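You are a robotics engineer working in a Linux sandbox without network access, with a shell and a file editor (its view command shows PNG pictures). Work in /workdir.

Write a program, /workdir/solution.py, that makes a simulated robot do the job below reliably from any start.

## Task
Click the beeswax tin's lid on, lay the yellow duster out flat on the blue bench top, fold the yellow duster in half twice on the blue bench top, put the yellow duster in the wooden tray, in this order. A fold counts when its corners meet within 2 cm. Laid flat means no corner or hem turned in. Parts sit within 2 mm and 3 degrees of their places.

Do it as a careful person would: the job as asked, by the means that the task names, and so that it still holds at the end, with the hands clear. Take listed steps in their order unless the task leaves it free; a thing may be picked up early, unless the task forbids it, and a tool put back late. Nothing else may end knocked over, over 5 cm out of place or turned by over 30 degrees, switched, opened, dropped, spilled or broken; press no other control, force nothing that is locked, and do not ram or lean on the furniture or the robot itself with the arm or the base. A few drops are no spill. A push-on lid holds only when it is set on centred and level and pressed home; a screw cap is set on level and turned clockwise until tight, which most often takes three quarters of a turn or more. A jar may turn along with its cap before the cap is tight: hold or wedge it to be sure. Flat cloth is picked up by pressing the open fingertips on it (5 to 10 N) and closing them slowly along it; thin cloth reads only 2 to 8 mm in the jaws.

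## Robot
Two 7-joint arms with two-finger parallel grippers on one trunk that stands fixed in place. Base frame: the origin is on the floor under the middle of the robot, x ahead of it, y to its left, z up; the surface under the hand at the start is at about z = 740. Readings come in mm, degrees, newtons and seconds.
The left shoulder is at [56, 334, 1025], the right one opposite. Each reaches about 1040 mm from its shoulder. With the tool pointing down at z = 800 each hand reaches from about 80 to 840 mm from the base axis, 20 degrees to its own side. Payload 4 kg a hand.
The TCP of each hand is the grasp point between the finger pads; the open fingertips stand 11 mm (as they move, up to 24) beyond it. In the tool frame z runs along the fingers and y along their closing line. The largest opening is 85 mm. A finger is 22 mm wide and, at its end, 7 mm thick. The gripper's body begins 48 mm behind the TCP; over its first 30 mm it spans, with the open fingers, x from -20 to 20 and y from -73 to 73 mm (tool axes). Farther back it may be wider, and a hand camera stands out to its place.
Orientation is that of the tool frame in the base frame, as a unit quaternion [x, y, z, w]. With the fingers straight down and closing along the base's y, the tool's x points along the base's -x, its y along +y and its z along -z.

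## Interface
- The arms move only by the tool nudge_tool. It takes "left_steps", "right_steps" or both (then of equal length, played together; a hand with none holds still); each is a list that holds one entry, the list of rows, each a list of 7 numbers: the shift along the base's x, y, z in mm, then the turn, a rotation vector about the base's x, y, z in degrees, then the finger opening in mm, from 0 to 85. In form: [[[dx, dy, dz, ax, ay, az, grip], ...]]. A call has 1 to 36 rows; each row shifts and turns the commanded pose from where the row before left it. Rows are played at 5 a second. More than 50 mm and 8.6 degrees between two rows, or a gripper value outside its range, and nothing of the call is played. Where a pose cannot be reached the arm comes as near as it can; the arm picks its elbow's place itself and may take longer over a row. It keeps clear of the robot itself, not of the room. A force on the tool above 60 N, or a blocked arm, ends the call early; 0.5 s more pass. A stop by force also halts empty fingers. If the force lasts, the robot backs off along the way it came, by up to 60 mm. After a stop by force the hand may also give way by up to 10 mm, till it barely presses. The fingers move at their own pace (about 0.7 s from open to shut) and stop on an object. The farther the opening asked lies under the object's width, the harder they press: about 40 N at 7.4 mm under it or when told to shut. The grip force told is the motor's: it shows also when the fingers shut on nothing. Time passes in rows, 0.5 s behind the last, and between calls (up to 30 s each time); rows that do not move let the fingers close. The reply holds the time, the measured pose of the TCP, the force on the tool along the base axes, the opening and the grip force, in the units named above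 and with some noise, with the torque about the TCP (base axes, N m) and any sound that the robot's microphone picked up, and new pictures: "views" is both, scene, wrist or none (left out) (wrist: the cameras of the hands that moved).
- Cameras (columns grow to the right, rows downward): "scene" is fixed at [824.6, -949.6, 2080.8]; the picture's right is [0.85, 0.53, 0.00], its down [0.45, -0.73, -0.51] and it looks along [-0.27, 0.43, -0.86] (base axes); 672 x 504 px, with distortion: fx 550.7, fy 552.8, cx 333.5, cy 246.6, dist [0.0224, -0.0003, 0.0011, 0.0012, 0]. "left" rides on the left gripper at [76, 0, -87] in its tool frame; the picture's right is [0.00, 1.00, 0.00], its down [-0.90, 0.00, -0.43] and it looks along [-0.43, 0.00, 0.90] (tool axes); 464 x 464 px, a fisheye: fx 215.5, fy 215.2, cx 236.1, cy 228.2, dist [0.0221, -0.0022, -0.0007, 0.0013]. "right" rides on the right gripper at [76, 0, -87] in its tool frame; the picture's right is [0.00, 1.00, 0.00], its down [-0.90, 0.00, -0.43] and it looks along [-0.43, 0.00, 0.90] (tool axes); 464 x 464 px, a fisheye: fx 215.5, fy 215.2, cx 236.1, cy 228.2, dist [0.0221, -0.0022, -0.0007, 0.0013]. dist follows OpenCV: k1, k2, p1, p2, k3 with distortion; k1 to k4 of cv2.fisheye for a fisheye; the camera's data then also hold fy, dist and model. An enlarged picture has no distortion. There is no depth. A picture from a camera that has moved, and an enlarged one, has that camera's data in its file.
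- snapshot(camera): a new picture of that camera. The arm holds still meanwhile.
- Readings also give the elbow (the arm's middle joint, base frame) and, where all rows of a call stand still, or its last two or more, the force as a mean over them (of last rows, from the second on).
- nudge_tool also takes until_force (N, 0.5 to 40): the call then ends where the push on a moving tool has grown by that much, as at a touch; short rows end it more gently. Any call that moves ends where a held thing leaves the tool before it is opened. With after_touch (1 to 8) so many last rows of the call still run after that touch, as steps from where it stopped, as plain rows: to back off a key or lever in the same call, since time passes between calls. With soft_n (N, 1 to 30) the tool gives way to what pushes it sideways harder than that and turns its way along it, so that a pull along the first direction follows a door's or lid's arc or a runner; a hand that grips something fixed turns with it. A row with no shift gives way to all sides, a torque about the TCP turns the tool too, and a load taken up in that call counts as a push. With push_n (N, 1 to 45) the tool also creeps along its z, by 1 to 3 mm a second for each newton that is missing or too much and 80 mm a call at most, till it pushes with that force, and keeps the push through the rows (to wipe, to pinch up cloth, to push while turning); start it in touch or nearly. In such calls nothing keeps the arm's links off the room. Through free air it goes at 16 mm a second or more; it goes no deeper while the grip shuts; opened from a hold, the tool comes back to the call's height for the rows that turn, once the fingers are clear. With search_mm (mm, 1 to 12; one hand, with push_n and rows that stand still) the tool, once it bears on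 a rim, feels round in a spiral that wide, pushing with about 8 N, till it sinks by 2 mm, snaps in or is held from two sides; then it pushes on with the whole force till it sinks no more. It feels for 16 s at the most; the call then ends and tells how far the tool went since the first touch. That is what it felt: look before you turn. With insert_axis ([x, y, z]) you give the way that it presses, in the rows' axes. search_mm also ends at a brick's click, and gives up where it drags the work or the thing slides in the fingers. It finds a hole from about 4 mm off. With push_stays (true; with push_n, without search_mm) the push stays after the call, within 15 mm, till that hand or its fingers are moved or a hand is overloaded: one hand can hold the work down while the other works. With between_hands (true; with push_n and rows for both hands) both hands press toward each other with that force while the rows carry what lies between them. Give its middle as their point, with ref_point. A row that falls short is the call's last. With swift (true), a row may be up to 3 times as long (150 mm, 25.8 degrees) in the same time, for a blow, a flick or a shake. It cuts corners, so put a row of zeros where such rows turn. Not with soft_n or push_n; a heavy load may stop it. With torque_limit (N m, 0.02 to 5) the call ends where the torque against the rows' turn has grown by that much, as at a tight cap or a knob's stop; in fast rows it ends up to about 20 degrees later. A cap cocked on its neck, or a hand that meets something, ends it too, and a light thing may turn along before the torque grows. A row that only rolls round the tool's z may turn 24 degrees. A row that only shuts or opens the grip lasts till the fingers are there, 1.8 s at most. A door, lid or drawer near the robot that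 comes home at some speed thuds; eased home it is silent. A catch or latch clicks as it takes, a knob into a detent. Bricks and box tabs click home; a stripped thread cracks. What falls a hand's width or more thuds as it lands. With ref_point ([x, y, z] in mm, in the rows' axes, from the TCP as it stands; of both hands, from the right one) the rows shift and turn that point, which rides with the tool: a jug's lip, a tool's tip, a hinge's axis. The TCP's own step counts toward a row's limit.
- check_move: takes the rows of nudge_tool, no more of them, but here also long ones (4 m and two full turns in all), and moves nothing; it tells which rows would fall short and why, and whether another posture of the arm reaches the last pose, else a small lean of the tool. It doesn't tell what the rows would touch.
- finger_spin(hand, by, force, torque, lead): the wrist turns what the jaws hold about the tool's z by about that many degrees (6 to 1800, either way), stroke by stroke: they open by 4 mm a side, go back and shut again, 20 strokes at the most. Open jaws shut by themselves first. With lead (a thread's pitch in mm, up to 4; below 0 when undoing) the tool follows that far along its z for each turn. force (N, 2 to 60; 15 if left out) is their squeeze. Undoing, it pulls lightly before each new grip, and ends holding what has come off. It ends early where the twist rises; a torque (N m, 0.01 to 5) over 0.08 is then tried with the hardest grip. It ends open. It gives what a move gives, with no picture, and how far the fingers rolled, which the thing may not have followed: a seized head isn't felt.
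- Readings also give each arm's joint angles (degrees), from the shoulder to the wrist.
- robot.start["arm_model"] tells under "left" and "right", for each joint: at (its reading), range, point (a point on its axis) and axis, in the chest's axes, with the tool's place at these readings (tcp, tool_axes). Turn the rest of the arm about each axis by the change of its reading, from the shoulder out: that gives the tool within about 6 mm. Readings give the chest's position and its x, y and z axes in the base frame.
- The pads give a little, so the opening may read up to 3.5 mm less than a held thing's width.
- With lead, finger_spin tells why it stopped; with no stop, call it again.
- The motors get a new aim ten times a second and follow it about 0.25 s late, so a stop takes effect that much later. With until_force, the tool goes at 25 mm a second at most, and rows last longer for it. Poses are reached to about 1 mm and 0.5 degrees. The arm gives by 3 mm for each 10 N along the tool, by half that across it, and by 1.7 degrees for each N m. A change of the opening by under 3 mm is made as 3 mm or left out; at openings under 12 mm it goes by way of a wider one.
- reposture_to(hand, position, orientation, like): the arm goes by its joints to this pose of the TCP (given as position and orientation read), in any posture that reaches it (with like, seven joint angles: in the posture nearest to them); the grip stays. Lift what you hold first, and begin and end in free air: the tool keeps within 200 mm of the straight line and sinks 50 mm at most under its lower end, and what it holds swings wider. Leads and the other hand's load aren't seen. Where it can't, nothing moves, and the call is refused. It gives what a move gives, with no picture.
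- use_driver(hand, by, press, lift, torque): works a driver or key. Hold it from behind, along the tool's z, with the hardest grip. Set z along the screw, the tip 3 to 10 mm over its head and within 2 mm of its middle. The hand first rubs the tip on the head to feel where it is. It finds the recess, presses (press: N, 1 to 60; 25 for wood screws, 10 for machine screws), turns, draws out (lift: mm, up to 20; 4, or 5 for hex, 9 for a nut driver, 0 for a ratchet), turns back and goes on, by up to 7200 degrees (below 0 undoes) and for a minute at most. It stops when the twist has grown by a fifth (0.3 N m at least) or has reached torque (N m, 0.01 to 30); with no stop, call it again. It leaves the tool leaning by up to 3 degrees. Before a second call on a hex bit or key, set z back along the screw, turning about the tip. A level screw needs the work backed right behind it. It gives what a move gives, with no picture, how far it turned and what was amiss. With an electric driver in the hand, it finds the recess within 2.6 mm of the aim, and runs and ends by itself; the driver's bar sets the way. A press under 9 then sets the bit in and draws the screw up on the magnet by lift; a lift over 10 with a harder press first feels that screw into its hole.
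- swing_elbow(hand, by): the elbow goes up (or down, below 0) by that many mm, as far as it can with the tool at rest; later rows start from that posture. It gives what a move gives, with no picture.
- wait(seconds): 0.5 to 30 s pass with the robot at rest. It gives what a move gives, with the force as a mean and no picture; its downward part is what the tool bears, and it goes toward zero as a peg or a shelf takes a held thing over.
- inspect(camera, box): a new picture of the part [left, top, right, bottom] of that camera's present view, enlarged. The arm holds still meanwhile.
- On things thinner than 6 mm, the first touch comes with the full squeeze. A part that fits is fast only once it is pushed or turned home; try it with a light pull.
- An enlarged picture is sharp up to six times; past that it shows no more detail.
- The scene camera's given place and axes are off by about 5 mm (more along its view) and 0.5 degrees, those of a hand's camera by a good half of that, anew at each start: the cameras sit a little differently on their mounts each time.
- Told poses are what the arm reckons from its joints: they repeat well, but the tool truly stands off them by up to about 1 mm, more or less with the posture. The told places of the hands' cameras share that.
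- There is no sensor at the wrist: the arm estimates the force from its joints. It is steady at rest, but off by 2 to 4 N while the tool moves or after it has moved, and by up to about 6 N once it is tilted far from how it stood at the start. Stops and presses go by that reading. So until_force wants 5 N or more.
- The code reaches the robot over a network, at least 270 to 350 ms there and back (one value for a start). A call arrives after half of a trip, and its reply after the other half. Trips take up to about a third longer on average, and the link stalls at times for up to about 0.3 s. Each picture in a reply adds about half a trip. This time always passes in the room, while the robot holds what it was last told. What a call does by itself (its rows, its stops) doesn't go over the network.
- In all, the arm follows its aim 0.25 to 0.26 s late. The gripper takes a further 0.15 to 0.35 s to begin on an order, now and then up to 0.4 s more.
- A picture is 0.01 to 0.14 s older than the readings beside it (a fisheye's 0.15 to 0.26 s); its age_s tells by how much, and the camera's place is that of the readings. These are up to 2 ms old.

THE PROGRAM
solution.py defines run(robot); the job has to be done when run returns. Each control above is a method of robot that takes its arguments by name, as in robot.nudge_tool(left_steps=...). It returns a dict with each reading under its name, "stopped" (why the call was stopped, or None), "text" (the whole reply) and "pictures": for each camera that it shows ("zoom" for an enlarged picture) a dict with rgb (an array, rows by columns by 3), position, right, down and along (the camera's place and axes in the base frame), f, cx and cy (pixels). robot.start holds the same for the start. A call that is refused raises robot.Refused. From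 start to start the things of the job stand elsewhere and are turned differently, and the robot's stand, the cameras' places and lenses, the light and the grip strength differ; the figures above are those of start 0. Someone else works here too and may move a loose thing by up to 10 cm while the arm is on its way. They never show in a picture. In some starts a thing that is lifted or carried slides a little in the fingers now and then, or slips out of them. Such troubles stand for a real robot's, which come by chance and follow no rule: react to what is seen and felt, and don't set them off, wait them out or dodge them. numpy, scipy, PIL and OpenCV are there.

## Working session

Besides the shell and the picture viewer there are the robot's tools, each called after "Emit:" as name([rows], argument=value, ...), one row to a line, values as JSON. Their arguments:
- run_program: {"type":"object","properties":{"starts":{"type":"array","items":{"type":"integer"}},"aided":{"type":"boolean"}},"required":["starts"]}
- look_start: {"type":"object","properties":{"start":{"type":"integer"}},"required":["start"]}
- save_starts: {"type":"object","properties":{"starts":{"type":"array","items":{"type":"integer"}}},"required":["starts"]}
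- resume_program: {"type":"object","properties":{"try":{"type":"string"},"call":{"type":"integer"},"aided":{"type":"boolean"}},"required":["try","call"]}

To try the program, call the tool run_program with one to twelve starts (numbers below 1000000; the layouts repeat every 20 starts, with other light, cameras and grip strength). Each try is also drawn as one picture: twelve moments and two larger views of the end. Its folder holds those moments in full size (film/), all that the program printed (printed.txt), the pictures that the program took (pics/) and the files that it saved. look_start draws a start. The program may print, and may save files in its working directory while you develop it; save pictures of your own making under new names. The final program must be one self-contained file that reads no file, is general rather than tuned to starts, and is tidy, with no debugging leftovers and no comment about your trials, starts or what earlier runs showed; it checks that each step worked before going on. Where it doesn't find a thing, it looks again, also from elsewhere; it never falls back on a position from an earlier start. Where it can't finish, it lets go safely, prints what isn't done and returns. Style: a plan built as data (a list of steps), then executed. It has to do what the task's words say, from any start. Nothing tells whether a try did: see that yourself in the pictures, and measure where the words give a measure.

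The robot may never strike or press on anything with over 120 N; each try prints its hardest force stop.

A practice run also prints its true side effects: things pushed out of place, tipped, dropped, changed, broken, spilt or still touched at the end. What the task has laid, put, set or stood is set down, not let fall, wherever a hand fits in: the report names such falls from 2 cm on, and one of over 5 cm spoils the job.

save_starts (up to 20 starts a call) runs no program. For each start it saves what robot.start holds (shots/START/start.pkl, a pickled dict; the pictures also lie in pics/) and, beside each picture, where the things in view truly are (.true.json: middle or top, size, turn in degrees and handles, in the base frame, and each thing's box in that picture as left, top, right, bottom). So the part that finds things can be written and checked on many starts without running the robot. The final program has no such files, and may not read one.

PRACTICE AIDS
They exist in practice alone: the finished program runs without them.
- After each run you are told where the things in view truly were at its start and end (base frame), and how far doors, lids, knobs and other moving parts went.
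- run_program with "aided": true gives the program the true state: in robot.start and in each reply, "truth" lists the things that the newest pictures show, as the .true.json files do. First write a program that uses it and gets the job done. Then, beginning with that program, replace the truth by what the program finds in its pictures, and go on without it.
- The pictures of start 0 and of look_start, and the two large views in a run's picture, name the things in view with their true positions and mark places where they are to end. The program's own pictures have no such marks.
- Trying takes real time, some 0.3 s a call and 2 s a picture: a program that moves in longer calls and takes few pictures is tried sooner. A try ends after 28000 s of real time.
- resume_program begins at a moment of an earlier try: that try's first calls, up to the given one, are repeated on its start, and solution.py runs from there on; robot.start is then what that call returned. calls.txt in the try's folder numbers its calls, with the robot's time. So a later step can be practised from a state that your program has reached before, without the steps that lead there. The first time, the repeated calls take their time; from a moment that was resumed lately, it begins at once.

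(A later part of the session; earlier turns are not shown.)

View /workdir/dev/s.png

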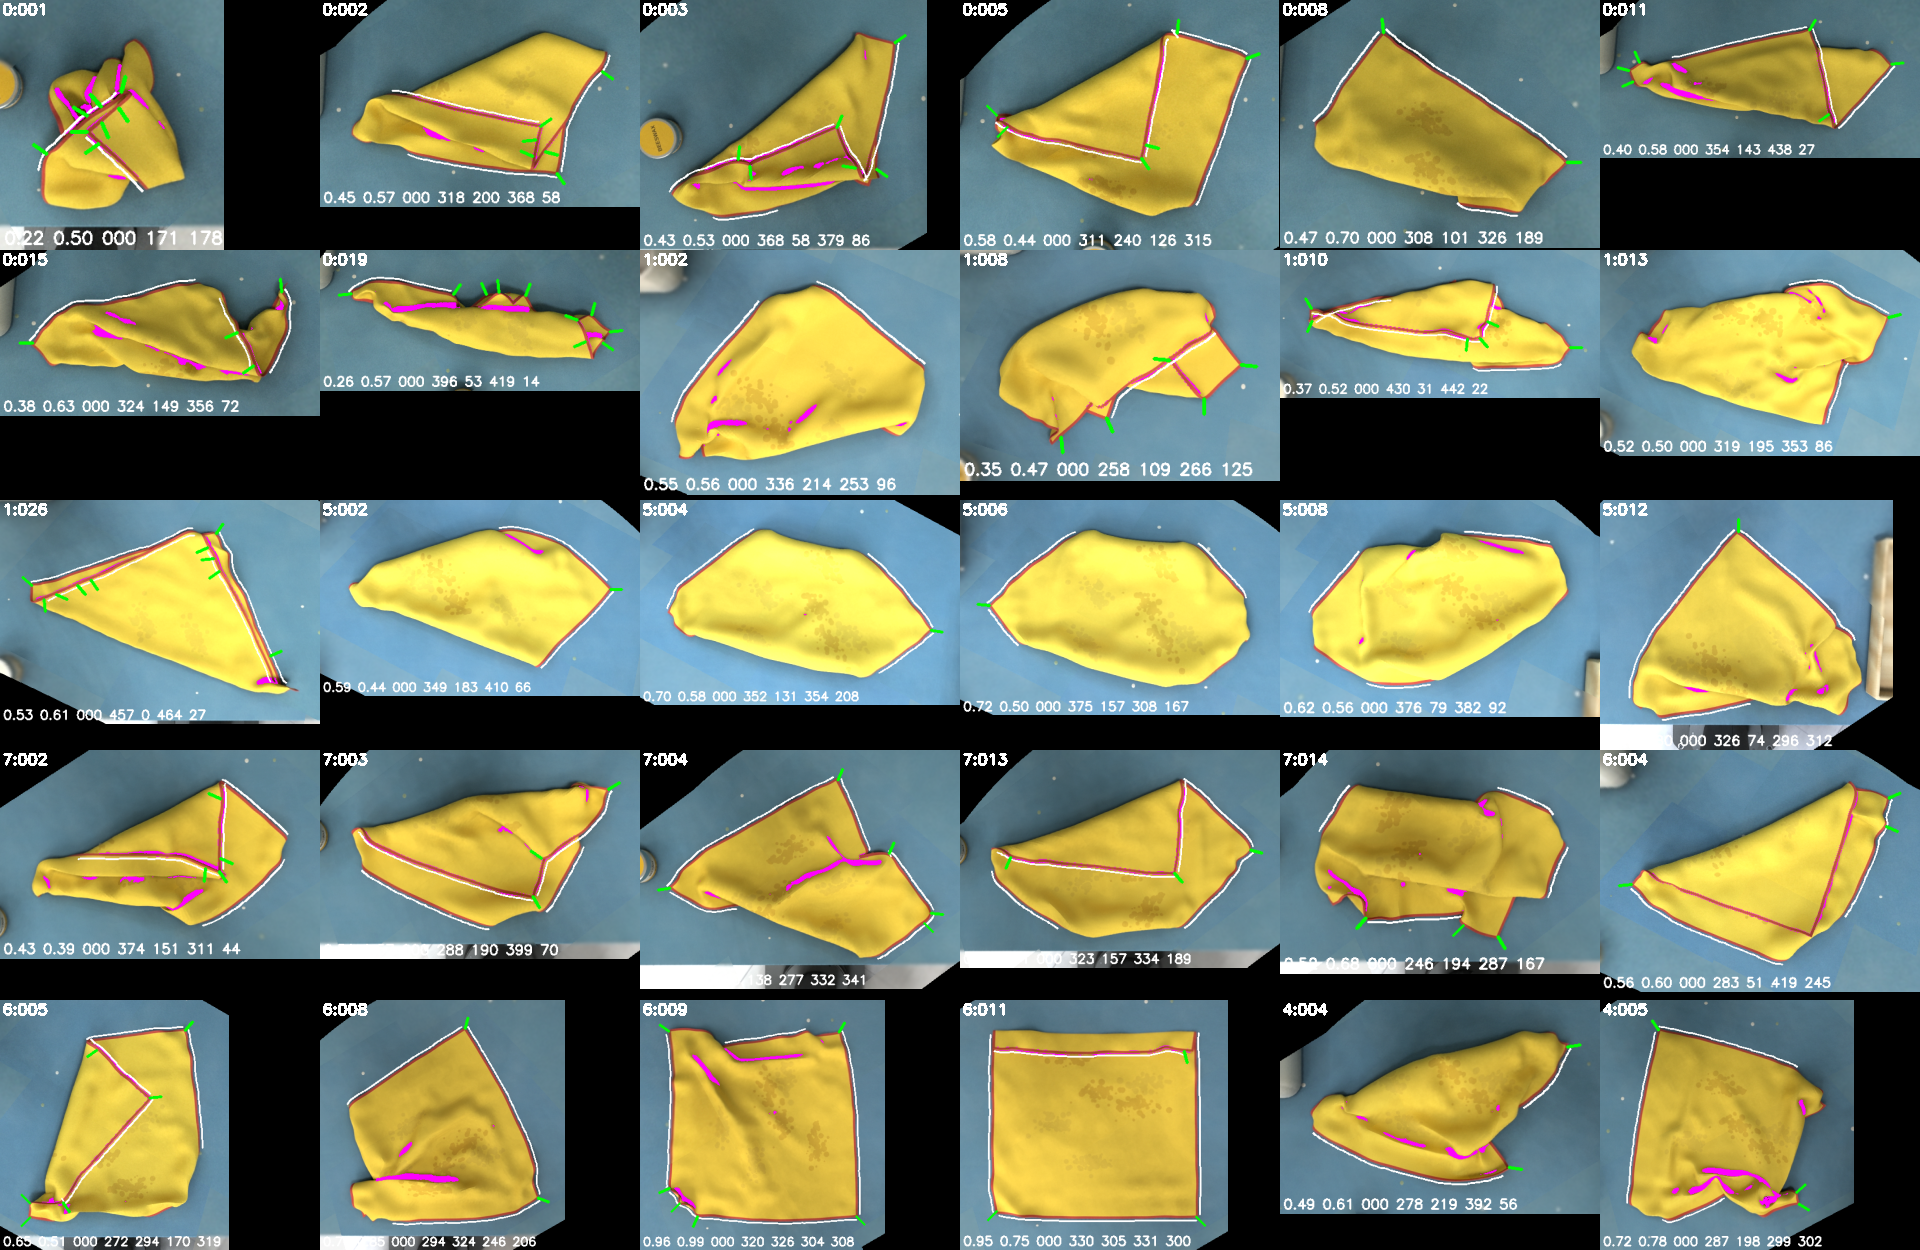

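```bash
cd /workdir/dev; ls; wc -l *.py
```

```text
brief.py
colors.py
core.py
d.png
dbg.py
draw.py
f.sh
heaps.py
job.py
kin.py
lb.sh
ld.py
lg.sh
looks.py
mk.sh
multi.py
old
old2
pic.py
plan.py
s.png
scene0.png
scene12.png
scene18.png
scene6.png
see.py
sh.py
sheet.py
show.py
t1.py
t2.py
t3.py
t4.py
v025
   12 brief.py
   19 colors.py
  276 core.py
   71 dbg.py
   11 draw.py
   14 heaps.py
  460 job.py
   18 kin.py
   21 ld.py
   14 looks.py
    9 multi.py
    8 pic.py
  262 plan.py
  336 see.py
    7 sh.py
   14 sheet.py
    9 show.py
   15 t1.py
   11 t2.py
   23 t3.py
    3 t4.py
 1613 total
```

```bash
cd /workdir/dev; cat core.py
```

```text
"""Close the beeswax tin, lay the duster flat, fold it twice and put it in the tray.

Lengths are in mm and angles in degrees, in the robot's base frame.
"""
import contextlib
import functools
import itertools
from collections import namedtuple

import cv2
import numpy as np
from scipy import ndimage
from scipy.spatial.transform import Rotation

HANDS = ("left", "right")
SIDE = {"left": 1, "right": -1}
SHOULDER = {"left": np.array([60.0, 330.0, 1025.0]), "right": np.array([60.0, -330.0, 1025.0])}
UP = np.array([0.0, 0.0, 1.0])
FINGER = 23.0           # from the TCP to the ends of the shut fingers
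WRIST = 333.0           # from there back to the wrist
REACH = (275.0, 705.0)  # comfortable distances of the wrist from its shoulder
CAMERA = 76.0           # how far a hand's camera stands out from the fingers' axis
CAMERA_BACK = 110.0     # how far it sits behind the fingertips
HAND_WIDTH = 196.0      # the room that a hand needs there
BENCH = 740.0           # height of the bench top
BENCH_DEPTH = 570.0     # how far back from its front edge it may be used
LID, TIN, SHUT_TIN = 11.0, 28.0, 30.0    # heights of the lid, the tin, and both together
TRAY, TRAY_RIM = 240.0, 30.0             # the tray's width and height
DUSTER = 330.0                           # length of the duster's side
HEM_TINT = np.array([0.82, 0.35, 0.88])  # colour of its hem, as shares of its yellow
PRESS = 7.5             # newtons on the fingertips while they pinch


class Setback(Exception):
    """An attempt went wrong in a way that a fresh look and another try may mend."""


# ---------------------------------------------------------------- geometry

def norm(v):
    return np.linalg.norm(v, axis=-1)


def unit(v):
    return np.asarray(v, float) / max(norm(v), 1e-9)


def heading(angle):
    return np.array([np.cos(np.radians(angle)), np.sin(np.radians(angle))])


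def azimuth(v):
    return float(np.degrees(np.arctan2(v[1], v[0])))


def wrap(angle):
    return (angle + 180.0) % 360.0 - 180.0


def across(v):
    """The vector turned a quarter turn to the left."""
    return np.array([-v[1], v[0]])


def above(xy, height):
    return np.array([xy[0], xy[1], BENCH + height])


def other(hand):
    return HANDS[1 - HANDS.index(hand)]


class Pose(namedtuple("Pose", "tip yaw lean")):
    """A hand's pose: where its fingertips are, the azimuth of its camera's side,
    and the level vector (in degrees) by which its fingers lean off straight down."""

    def rotation(self):
        tilt = Rotation.from_rotvec([self.lean[1], -self.lean[0], 0.0], degrees=True)
        return tilt * Rotation.from_euler("xz", [180.0, self.yaw], degrees=True)

    def behind(self, by):
        return self.tip - self.rotation().apply([0.0, 0.0, by])

    def tcp(self):
        return self.behind(FINGER)

    def shifted(self, by):
        return Pose(self.tip + by, self.yaw, self.lean)

    def towards(self, other, share):
        return Pose(*(a + (b - a) * share for a, b in zip(self, other)))


def outward(hand, point):
    """Azimuth from the shoulder to a point; the wrist's roll is centred with the camera on this side."""
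    return azimuth(point[:2] - SHOULDER[hand][:2])


def overreach(hand, tip, lean):
    angle = np.radians(norm(lean))
    wrist = tip - WRIST * np.r_[np.sin(angle) * unit(lean), -np.cos(angle)]
    distance = norm(wrist - SHOULDER[hand])
    return max(distance - REACH[1], REACH[0] - distance, 0.0)


def free_pose(hand, tip, yaw, aside=(0.0, 0.0)):
    """The most upright pose that reaches a point with ease, leaning along the arm and by `aside`."""
    way = heading(outward(hand, tip))
    least = (tip[2] - 1030.0) / 4.5
    leans = [way * angle + aside for angle in sorted(np.arange(least if least > 0 else -25.0, 66.0), key=abs)]
    return Pose(tip, yaw, min(leans, key=lambda lean: overreach(hand, tip, lean)))


def level_poses(hand, tip, yaw):
    """Poses that reach a point with both fingertips equally high, the most upright first."""
    leans = [heading(yaw) * angle for angle in sorted(range(-26, 27, 2), key=abs)]
    return [Pose(tip + UP * 0.19 * norm(lean), yaw, lean) for lean in leans if overreach(hand, tip, lean) == 0]


def apart(first, second):
    """Whether two hands have room for each other's cameras."""
    return norm(first.behind(CAMERA_BACK) - second.behind(CAMERA_BACK)) >= HAND_WIDTH


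def side_by_side(choices):
    """The most upright poses, one from each hand's list, that keep the hands apart; or None."""
    fitting = [poses for poses in itertools.product(*choices.values()) if len(poses) == 1 or apart(*poses)]
    return dict(zip(choices, min(fitting, key=lambda poses: sum(pose.lean @ pose.lean for pose in poses)))) if fitting else None


def splay(offset):
    """The lean that keeps a hand clear of the other, when it is so far from the middle between them."""
    sine = max(HAND_WIDTH / 2 + 2 - norm(offset), 0.0) / CAMERA_BACK
    return -unit(offset) * np.degrees(np.arcsin(sine))


def yaw_for(hand, point, closing, then=0.0):
    """The yaw that closes the jaws along a direction and leaves room to turn on by `then`."""
    centre = outward(hand, point) - then / 2
    return centre + (azimuth(closing) - centre) % 180.0 - 90.0


def parked(hand):
    tip = np.array([400.0, 480.0 * SIDE[hand], 1030.0])
    return Pose(tip, outward(hand, tip), np.zeros(2))


def look_pose(hand, place, height, turns=(0, 50, -50, 90, -90)):
    """A pose from which the hand's camera sees a place from above, clear of the fingers."""
    way = heading(outward(hand, place))
    poses = []
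    for lean, turn in itertools.product(range(0, 46, 3), turns):
        pose = Pose(above(place - way * height * np.tan(np.radians(lean)), height), azimuth(way) + turn, way * lean)
        pose = pose.shifted(np.r_[-CAMERA * heading(pose.yaw), 0.0])
        poses.append((overreach(hand, pose.tip, pose.lean) + 0.01 * lean + 0.0001 * abs(turn), pose))
    return min(poses, key=lambda entry: entry[0])[1]


# ---------------------------------------------------------------- moving

class Arms:
    """The robot's two arms, moved through lists of poses."""

    def __init__(self, robot):
        self.robot = robot
        self.state = dict(robot.start)
        self.opening = {hand: 85.0 for hand in HANDS}

    def call(self, control, **arguments):
        reply = getattr(self.robot, control)(**arguments)
        self.state.update(reply)
        return reply

    def gap(self, hand):
        return self.state[hand + "_finger_gap"]

    def squeeze(self, hand):
        return self.state[hand + "_grip_force"]

    def pose(self, hand):
        rotation = Rotation.from_quat(self.state[hand + "_orientation"])
        along = rotation.apply(UP)
        tip = np.array(self.state[hand + "_position"]) + FINGER * along
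        lean = unit(along[:2]) * np.degrees(np.arccos(np.clip(-along[2], -1, 1)))
        yaw = azimuth((rotation * Pose(tip, 0.0, lean).rotation().inv()).apply([1.0, 0.0, 0.0]))
        centre = outward(hand, tip)
        return Pose(tip, centre + wrap(yaw - centre), lean)

    def rows(self, paths, speed, turn, tilting=8.0):
        """Rows that lead each hand through its poses, the hands keeping in step."""
        now = {hand: self.pose(hand) for hand in paths}
        rows = {hand: [] for hand in paths}
        legs = [dict(zip(paths, poses)) for poses in zip(*paths.values())]
        for leg, pace in zip(legs, np.broadcast_to(speed, len(legs))):
            count = 1
            for hand, goal in leg.items():
                tilt = norm(goal.lean - now[hand].lean)
                swing = np.hypot(goal.yaw - now[hand].yaw, tilt)
                count = max(count, 5 * norm(goal.tip - now[hand].tip) / pace, swing / turn, tilt / tilting)
            shares = np.linspace(0, 1, int(np.ceil(count)) + 1)
            for hand, goal in leg.items():
                poses = [now[hand].towards(goal, share) for share in shares]
                for a, b in zip(poses, poses[1:]):
                    spin = (b.rotation() * a.rotation().inv()).as_rotvec(degrees=True)
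                    rows[hand].append([*(b.tcp() - a.tcp()), *spin, self.opening[hand]])
                now[hand] = goal
        return rows

    @staticmethod
    def steps(rows, part=slice(None)):
        return {hand + "_steps": [np.round(own[part], 3).tolist()] for hand, own in rows.items()}

    def play(self, rows, **options):
        every = np.concatenate(list(rows.values()))
        if norm(every[:, :3]).max() > 49.5 or norm(every[:, 3:6]).max() > 8.5:
            options["swift"] = True
        for first in range(0, len(every) // len(rows), 36):
            reply = self.call("nudge_tool", **self.steps(rows, slice(first, first + 36)), **options)
            if reply["stopped"]:
                break
        return reply

    def miss(self, goals):
        return max(norm(self.pose(hand).tip - goal.tip) for hand, goal in goals.items())

    def move(self, paths, speed=200.0, turn=8.0):
        """Move through free air; a move that is cut short is a setback."""
        goals = {hand: path[-1] for hand, path in paths.items()}
        reply = self.play(self.rows(paths, speed, turn))
        if not reply["stopped"] and self.miss(goals) > 8:
            reply = self.play(self.rows({hand: [goal] for hand, goal in goals.items()}, 100.0, turn))
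        if reply["stopped"] or self.miss(goals) > 25:
            raise Setback(reply["stopped"] or "an arm fell short of its goal")

    def lower(self, poses, force=8.0):
        """Go slowly to poses, ending early at a touch."""
        self.play(self.rows({hand: [pose] for hand, pose in poses.items()}, 25.0, 8.0), until_force=force)

    def lift(self, hands, by=80.0):
        now = {hand: self.pose(hand) for hand in hands}
        self.move({hand: [pose.shifted(UP * min(by, 30)), free_pose(hand, pose.tip + UP * by, pose.yaw, pose.lean)]
                   for hand, pose in now.items()})

    def height(self, hand):
        return self.pose(hand).tip[2] - BENCH

    def can_move(self, paths):
        reply = self.call("check_move", **self.steps(self.rows(paths, 2000.0, 60.0, 60.0)))
        return "short" not in reply["text"]

    def stay(self, hands, count=1, opening=None, **options):
        """Rows that stand still, to press or to work the fingers."""
        if opening is not None:
            self.opening.update(dict.fromkeys(hands, opening))
        return self.play({hand: [[0.0] * 6 + [self.opening[hand]]] * count for hand in hands}, **options)


# ---------------------------------------------------------------- seeing

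def project(picture, points):
    """Pixel coordinates of points in the base frame."""
    axes = np.array([picture["right"], picture["down"], picture["along"]])
    local = (points - np.asarray(picture["position"])) @ axes.T
    k = picture.get("dist")
    if picture.get("model") == "fisheye":
        radius = norm(local[..., :2]) + 1e-9
        angle = np.arctan2(radius, local[..., 2])
        scale = angle * np.polyval([k[3], k[2], k[1], k[0], 1.0], angle ** 2) / radius
    else:
        scale = 1.0 / np.maximum(local[..., 2], 1e-3)
        if picture.get("model") == "radial":
            scale = scale * np.polyval([k[1], k[0], 1.0], (norm(local[..., :2]) * scale) ** 2)
    focal = [picture["f"], picture.get("fy", picture["f"])]
    return local[..., :2] * scale[..., None] * focal + [picture["cx"], picture["cy"]]
```

```bash
cd /workdir/dev; cat see.py
```

```text
class TopView:
    """Pictures redrawn, each over the one before, as a map of a level plane with columns along x and rows along y."""

    def __init__(self, pictures, low, high, step=1.0, height=0.0):
        self.low, self.step = np.asarray(low, float), step
        self.eye = np.asarray(pictures[0]["position"])
        self.points = np.dstack(np.meshgrid(*(np.arange(a, b, step) for a, b in zip(low, high))))
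        plane = np.dstack([self.points, np.full(self.points.shape[:2], BENCH + height)])
        self.rgb = np.zeros(plane.shape, np.uint8)
        self.seen = np.zeros(plane.shape[:2], bool)
        for picture in pictures:
            pixels = project(picture, plane).astype(np.float32)
            seen = np.all((pixels > 1) & (pixels < np.subtract(picture["rgb"].shape[1::-1], 2)), axis=-1)
            if picture.get("model") == "fisheye":
                from_middle = pixels - [picture["cx"], picture["cy"]]
                seen &= (norm(from_middle) < 215) & (from_middle[..., 1] < 24)
            rgb = cv2.remap(cv2.GaussianBlur(picture["rgb"], (0, 0), 0.5), pixels, None, cv2.INTER_LINEAR)
            shared = seen & self.seen
            gain = self.rgb[shared].sum(axis=0) / (rgb[shared].sum(axis=0) + 1.0) if shared.any() else 1.0
            self.rgb[seen] = np.clip(rgb[seen] * gain, 0, 255)
            self.seen |= seen
        hue, saturation, value = cv2.split(cv2.cvtColor(self.rgb, cv2.COLOR_RGB2HSV))
        self.blue = (hue > 82) & (hue < 118) & (saturation > 35) & (value > 25)
        self.yellow = (hue > 13) & (hue < 38) & (saturation > 125) & (value > 40)
        red, green, blue = cv2.split(self.rgb.astype(np.float32))
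        self.warmth = (red - blue) / (red + blue + 10) * (green > blue - 3)

    def place(self, pixels):
        return self.low + self.step * np.asarray(pixels, float)

    def read(self, layer, points):
        pixels = np.round((points - self.low) / self.step).astype(int)
        pixels = np.clip(pixels, 0, [layer.shape[1] - 1, layer.shape[0] - 1])
        return layer[pixels[..., 1], pixels[..., 0]]

    def depth(self, mask):
        """How far each place lies inside a mask."""
        return np.minimum(cv2.distanceTransform(mask.astype(np.uint8), cv2.DIST_L2, 5), 1e4) * self.step

    def grown(self, mask, by):
        return self.depth(~mask) <= by if by > 0 else self.depth(mask) > -by

    def behind_tin(self, place):
        """The part of the bench that the shut tin hides."""
        top = place + (place - self.eye[:2]) * SHUT_TIN / (self.eye[2] - BENCH - SHUT_TIN)
        return (norm(self.points - place) < 31) | (norm(self.points - top) < 36)

    def cloth(self, bench):
        """Masks of the duster (the largest yellow patch on the bench, with its hem) and of its red hem."""
        possible = bench.inside(self.points) > -25
        if bench.tin is not None:
            possible &= ~self.behind_tin(bench.tin)
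        solid = self.grown(self.grown(self.yellow & possible, -3), 3)
        body = largest(self.grown(solid, 7)) & solid
        around = self.grown(body, 60) & self.blue
        if not body.any() or not around.any():
            return body, body
        yellow, blue = np.median(self.rgb[body], axis=0), np.median(self.rgb[around], axis=0)
        shares = self.rgb @ np.linalg.pinv([yellow, blue, yellow * HEM_TINT])
        shares /= np.maximum(shares.sum(axis=-1, keepdims=True), 0.2)
        coloured = (shares[..., 1] < 0.5) & (shares[..., 0] + shares[..., 2] > 0.3)
        mask = filled(largest(self.grown(body, 11) & coloured & possible))
        return mask, mask & (shares[..., 2] > 0.3)


def largest(mask):
    count, labels, stats, _ = cv2.connectedComponentsWithStats(mask.astype(np.uint8))
    return labels == 1 + np.argmax(stats[1:, cv2.CC_STAT_AREA]) if count > 1 else mask


def contours(mask):
    found, _ = cv2.findContours(mask.astype(np.uint8), cv2.RETR_EXTERNAL, cv2.CHAIN_APPROX_NONE)
    return [contour[:, 0] for contour in found]


def filled(mask):
    return cv2.fillPoly(np.zeros(mask.shape, np.uint8), contours(mask), 1) > 0 if mask.any() else mask


Disc = namedtuple("Disc", "place lettered")


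def find_discs(picture, bench, around, height, reach=320.0):
    """The round, warm-coloured tops in view, the nearest first: the tin's plain wax and the lid's lettered label."""
    view = TopView([picture], around - reach, around + reach, 1.5, height)
    warm = filled((view.warmth > 0.1) & (bench.inside(view.points) > -25))
    depth = view.depth(warm)
    peaks, count = ndimage.label((depth == ndimage.maximum_filter(depth, 27)) & (depth > 18) & (depth < 34))
    value = view.rgb.max(axis=-1)
    print_shade = cv2.morphologyEx(value, cv2.MORPH_BLACKHAT, np.ones((9, 9), np.uint8)) / (value + 1.0)
    circle = heading(np.arange(0, 360, 10)).T
    discs = []
    for label in range(1, count + 1):
        place = view.points[peaks == label].mean(axis=0)
        ring = place + circle * (depth[peaks == label].max() + 11)
        if view.read(view.seen & ~warm, ring).mean() > 0.72 and all(norm(place - disc.place) > 30 for disc in discs):
            discs.append(Disc(place, bool(np.percentile(print_shade[norm(view.points - place) < 16], 90) > 0.13)))
    return sorted(discs, key=lambda disc: norm(disc.place - around))


def disc_middle(picture, near, height):
    """The exact middle of a warm-coloured top, from a circle fitted to its edge."""
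    view = TopView([picture], near - 42, near + 42, 0.25, height)
    level = np.median(view.warmth[norm(view.points - near) < 15])
    top = filled(largest(view.grown(view.grown(view.warmth > max(level / 2, 0.05), -2), 2)))
    if top.sum() * view.step ** 2 < 1000:
        raise Setback("the tin or its lid is not where it was seen")
    edge = view.place(contours(top)[0]) - near
    fits = np.ones(len(edge), bool)
    for _ in range(6):
        solution = np.linalg.lstsq(np.c_[2 * edge[fits], np.ones(fits.sum())], norm(edge[fits]) ** 2, rcond=None)[0]
        miss = abs(norm(edge - solution[:2]) - np.sqrt(solution[2] + solution[:2] @ solution[:2]))
        fits = miss <= max(np.percentile(miss, 70), 0.3)
    return near + solution[:2]


Tray = namedtuple("Tray", "centre yaw match")


def find_tray(picture, around):
    """The square that best has wood just inside its edge and blue bench just outside."""
    view = TopView([picture], around - 300, around + 300, 3.0, TRAY_RIM)
    contrast = (view.seen & (view.warmth > 0.03)).astype(np.float32) - (view.seen & view.blue)
    offsets = np.dstack(np.meshgrid(*[np.arange(-62, 63) * view.step] * 2))
    trays = []
    for yaw in range(-44, 46, 2):
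        beyond = np.maximum(abs(offsets @ heading(yaw)), abs(offsets @ heading(yaw + 90))) - TRAY / 2
        rim = -np.sign(beyond) * (abs(beyond) < 12)
        match = cv2.filter2D(contrast, -1, rim / abs(rim).sum(), borderType=cv2.BORDER_CONSTANT)
        _, best, _, pixel = cv2.minMaxLoc(match)
        trays.append(Tray(view.place(pixel), yaw, best))
    return max(trays, key=lambda tray: tray.match)


Edge = namedtuple("Edge", "middle inward length hemmed")
Hem = namedtuple("Hem", "points cornered")  # the points run with the cloth on their left; is each end a corner?


class Duster:
    """The duster as one view from above shows it. Its outline runs anticlockwise."""

    SPACING = 4.0

    def __init__(self, view, bench):
        self.view = view
        self.mask, red = view.cloth(bench)
        self.red = red
        self.area = self.mask.sum() * view.step ** 2
        if self.area < 8000:
            raise Setback("the duster is not in view")
        self.centre = view.points[self.mask].mean(axis=0)
        contour = ndimage.gaussian_filter1d(view.place(contours(self.mask)[0][::-1]), 1.5, axis=0, mode="wrap")
        travel = np.r_[0, np.cumsum(norm(np.diff(contour, axis=0)))]
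        self.outline = contour[np.searchsorted(travel, np.arange(0, travel[-1], self.SPACING))]
        self.hemmed = ndimage.median_filter(view.read(view.grown(red, 4.5), self.outline), 5, mode="wrap")
        self.inner_hem = red & view.grown(self.mask, -11)
        self.redness = cv2.GaussianBlur(red.astype(np.float32), (0, 0), 1.5 / view.step)

    def stretch(self, first, count):
        return (first + np.arange(count)) % len(self.outline)

    def angles(self, reach):
        """The inner angle at each point of the outline, and the direction that halves it."""
        ahead, behind = (np.roll(self.outline, shift, axis=0) - self.outline for shift in (-reach, reach))
        ahead, behind = (np.degrees(np.arctan2(way[:, 1], way[:, 0])) for way in (ahead, behind))
        inner = (behind - ahead) % 360
        return inner, ahead + inner / 2

    def rays(self, points, azimuths, length):
        """How red it is along rays from points."""
        steps = heading(azimuths).T[:, None] * np.linspace(3, length, 8)[:, None]
        return self.view.read(self.redness, points[..., None, None, :] + steps).mean(axis=-1)

    def hem_corners(self):
        """Where two hems meet square: the place and the hems' azimuths, with the cloth between them anticlockwise."""
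        points = self.view.points[self.redness > 0.4]
        arms = self.rays(points, np.arange(0, 360, 10), 26)
        arms -= 0.7 * np.roll(arms, 18, axis=1)
        scores = np.stack([np.minimum(arms, np.roll(arms, -gap, axis=1)) for gap in range(7, 12)], axis=-1)
        depth = self.view.depth(self.mask)
        found = []
        while scores.size and scores.max() > 0.33:
            index, first, gap = np.unravel_index(scores.argmax(), scores.shape)
            point, legs = points[index], np.array([first, first + 7 + gap]) * 10.0
            scores[norm(points - point) < 20] = 0
            doubles_back = self.view.read(depth, point) < 8 and self.view.read(depth, point + heading(legs).T * 24).max() > 14
            if self.view.read(self.mask, point + heading(legs.mean()) * 20) and not doubles_back:
                found.append((point, legs))
        return found

    def trace(self, point, way):
        """Follow a hem for as long as it runs on without a bend."""
        points, ways = [point], [way]
        turns = np.arange(-21, 22, 7)
        while len(points) < 90:
            scores = self.rays(points[-1], ways[-1] + turns, 12) - 0.002 * abs(turns)
            way = ways[-1] + turns[np.argmax(scores)]
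            if scores.max() < 0.25 or abs(way - np.median(ways[-16:])) > 36 or abs(way - np.median(ways[:10])) > 55:
                break
            points.append(points[-1] + self.SPACING * heading(way))
            ways.append(way)
        return points

    def hems(self):
        """The lengths of hem of which it is plain on which side their cloth lies."""
        runs = []
        for point, (first, second) in self.hem_corners:
            runs += [self.trace(point, first), self.trace(point, second)[::-1]]
        angles, inward = self.angles(5)
        for index in np.flatnonzero(self.hemmed & (abs(angles - 180) < 15))[::3]:
            point = self.outline[index] + heading(inward[index]) * 2
            if all(norm(run - point).min() > 8 for run in runs):
                runs.append(self.trace(point, inward[index] + 90)[:0:-1] + self.trace(point, inward[index] - 90))
        hems = []
        for run in sorted(map(np.array, runs), key=len, reverse=True):
            if len(run) > 20 and all(norm(hem.points - run[len(run) // 2]).min() > 6 for hem in hems):
                near = [[point for point, _ in self.hem_corners if norm(point - end) < 14] for end in run[[0, -1]]]
                run[[0, -1]] = [points[0] if points else end for points, end in zip(near, run[[0, -1]])]
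                hems.append(Hem(run, [bool(points) for points in near]))
        return hems

    def shade(self):
        """How dark a line of shadow or hem is at each place, as lies along the edge of an upper layer."""
        green = cv2.GaussianBlur(self.view.rgb[..., 1].astype(np.float32), (0, 0), 1.0)
        dark = cv2.morphologyEx(green, cv2.MORPH_BLACKHAT, np.ones((13, 13), np.uint8))
        return dark / (green + dark + 1) * self.view.grown(self.mask, -6)

    def tips(self):
        """The outline's points that stick out: place, way inward, and whether each is a hemmed corner."""
        angles, halfway = self.angles(9)
        sharpest = (angles == ndimage.minimum_filter1d(angles, 13, mode="wrap")) & (angles < 150)
        return [(self.outline[i], heading(halfway[i]), any(norm(point - self.outline[i]) < 12 for point, _ in self.hem_corners))
                for i in np.flatnonzero(sharpest)]

    def corners(self):
        """The four corners of the rectangle that the outline comes nearest to, anticlockwise."""
        box = cv2.boxPoints(cv2.minAreaRect(self.outline.astype(np.float32)))
        box = box[np.argsort([azimuth(corner - self.centre) for corner in box])]
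        return np.array([self.outline[np.argmax(self.outline @ unit(unit(corner - box[i - 1]) + unit(corner - box[i - 3])))]
                         for i, corner in enumerate(box)])

    def edges(self):
        """The sides between those corners."""
        corners = self.corners()
        edges = []
        for first, second in zip(corners, np.roll(corners, -1, axis=0)):
            middle, along, length = (first + second) / 2, unit(second - first), norm(second - first)
            offsets = self.outline - middle
            on_edge = (abs(offsets @ across(along)) < 20) & (abs(offsets @ along) < length / 2 - 20)
            edges.append(Edge(middle, across(along), length, self.hemmed[on_edge].sum() / max(on_edge.sum(), 1)))
        return edges

    def chord(self, edge):
        """Where the line square to an edge's middle enters the duster and where it leaves."""
        line = edge.middle + np.outer(np.arange(-40.0, 400.0), edge.inward)
        return line[np.flatnonzero(self.view.read(self.mask, line))[[0, -1]]]

    def flaps(self, least=10.0):
        """Hem that lies turned in on top: for each piece, its innermost point and the edge next to that."""
        depth = self.view.depth(self.mask) * self.red
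        labels, count = ndimage.label(depth > least)
        found = []
        for label in range(1, count + 1):
            if (labels == label).sum() * self.view.step ** 2 > 15:
                tip = self.view.points[ndimage.maximum_position(depth, labels, label)]
                found.append((tip, self.outline[np.argmin(norm(self.outline - tip))]))
        return sorted(found, key=lambda flap: -norm(flap[0] - flap[1]))

    def is_rectangle(self, length, width, short_by, long_by):
        corners = self.corners()
        sides = np.sort(norm(corners - np.roll(corners, 1, axis=0))) - [width, width, length, length]
        diagonals = norm(corners[:2] - corners[2:]) - np.hypot(length, width)
        return (-short_by < sides.min() and sides.max() < long_by and diagonals.min() > -1.3 * short_by
                and self.area > (length - short_by / 2) * (width - short_by / 2))

    def lies_flat(self):
        return self.is_rectangle(DUSTER, DUSTER, 16, 25) and self.hemmed.mean() > 0.96 and not self.flaps(11)

    def folded_once(self):
        return self.is_rectangle(DUSTER, DUSTER / 2, 22, 22) and not self.flaps(22)

    def folded_twice(self):
        return self.is_rectangle(DUSTER / 2, DUSTER / 2, 24, 24) and not self.flaps(28)


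class Bench:
    """A map of where the bench top is bare, kept up from the pictures of the hand cameras."""

    LOW, HIGH, STEP = (150.0, -800.0), (1110.0, 800.0), 4.0

    def __init__(self, pictures):
        views = [TopView([picture], self.LOW, self.HIGH, self.STEP) for picture in pictures]
        top = largest(np.any([view.blue & view.seen for view in views], axis=0))
        if top.sum() * self.STEP ** 2 < 100000:
            raise Setback("the bench top is not in view")
        x, y = views[0].points[..., 0], views[0].points[..., 1]
        self.front = float(np.percentile(x[0, top.argmax(axis=1)][top.sum(axis=1) > 20], 45))
        self.ends = np.percentile(y[top & (x < self.front + 300)], [0.2, 99.8])
        self.tin = None
        self.bare = abs(y - self.ends.mean()) < 290
        for picture in pictures:
            self.update(picture)

    def spot(self, back, aside):
        """The place that lies so far back from the middle of the front edge, and so far to the left."""
        return np.array([self.front + back, self.ends.mean() + aside])

    def inside(self, points):
        """How far points lie inside the bench top's edges."""
        x, y = points[..., 0], points[..., 1]
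        return np.min([x - self.front, self.front + BENCH_DEPTH - x, y - self.ends[0], self.ends[1] - y], axis=0)

    def update(self, picture):
        if self.tin is not None:
            discs = find_discs(picture, self, self.tin, SHUT_TIN, 170.0)
            self.tin = next((disc.place for disc in discs if disc.lettered), self.tin)
        view = self.view = TopView([picture], self.LOW, self.HIGH, self.STEP)
        cloth = view.cloth(self)[0]
        fresh = view.seen & ~view.grown(cloth, 8) if cloth.sum() * self.STEP ** 2 > 8000 else view.seen
        self.bare[fresh] = view.grown(view.grown(view.blue, 8), -8)[fresh]
        free = self.bare | (self.inside(view.points) < 12)
        if self.tin is not None:
            free &= norm(view.points - self.tin) > 32
        self.distances = view.depth(free)

    def room(self, points):
        """How far points lie from the other things on the bench."""
        return self.view.read(self.distances, points)

    def clearance(self, points):
        """How far points lie from those things and from the edges."""
        return np.minimum(self.room(points), self.inside(points))
```

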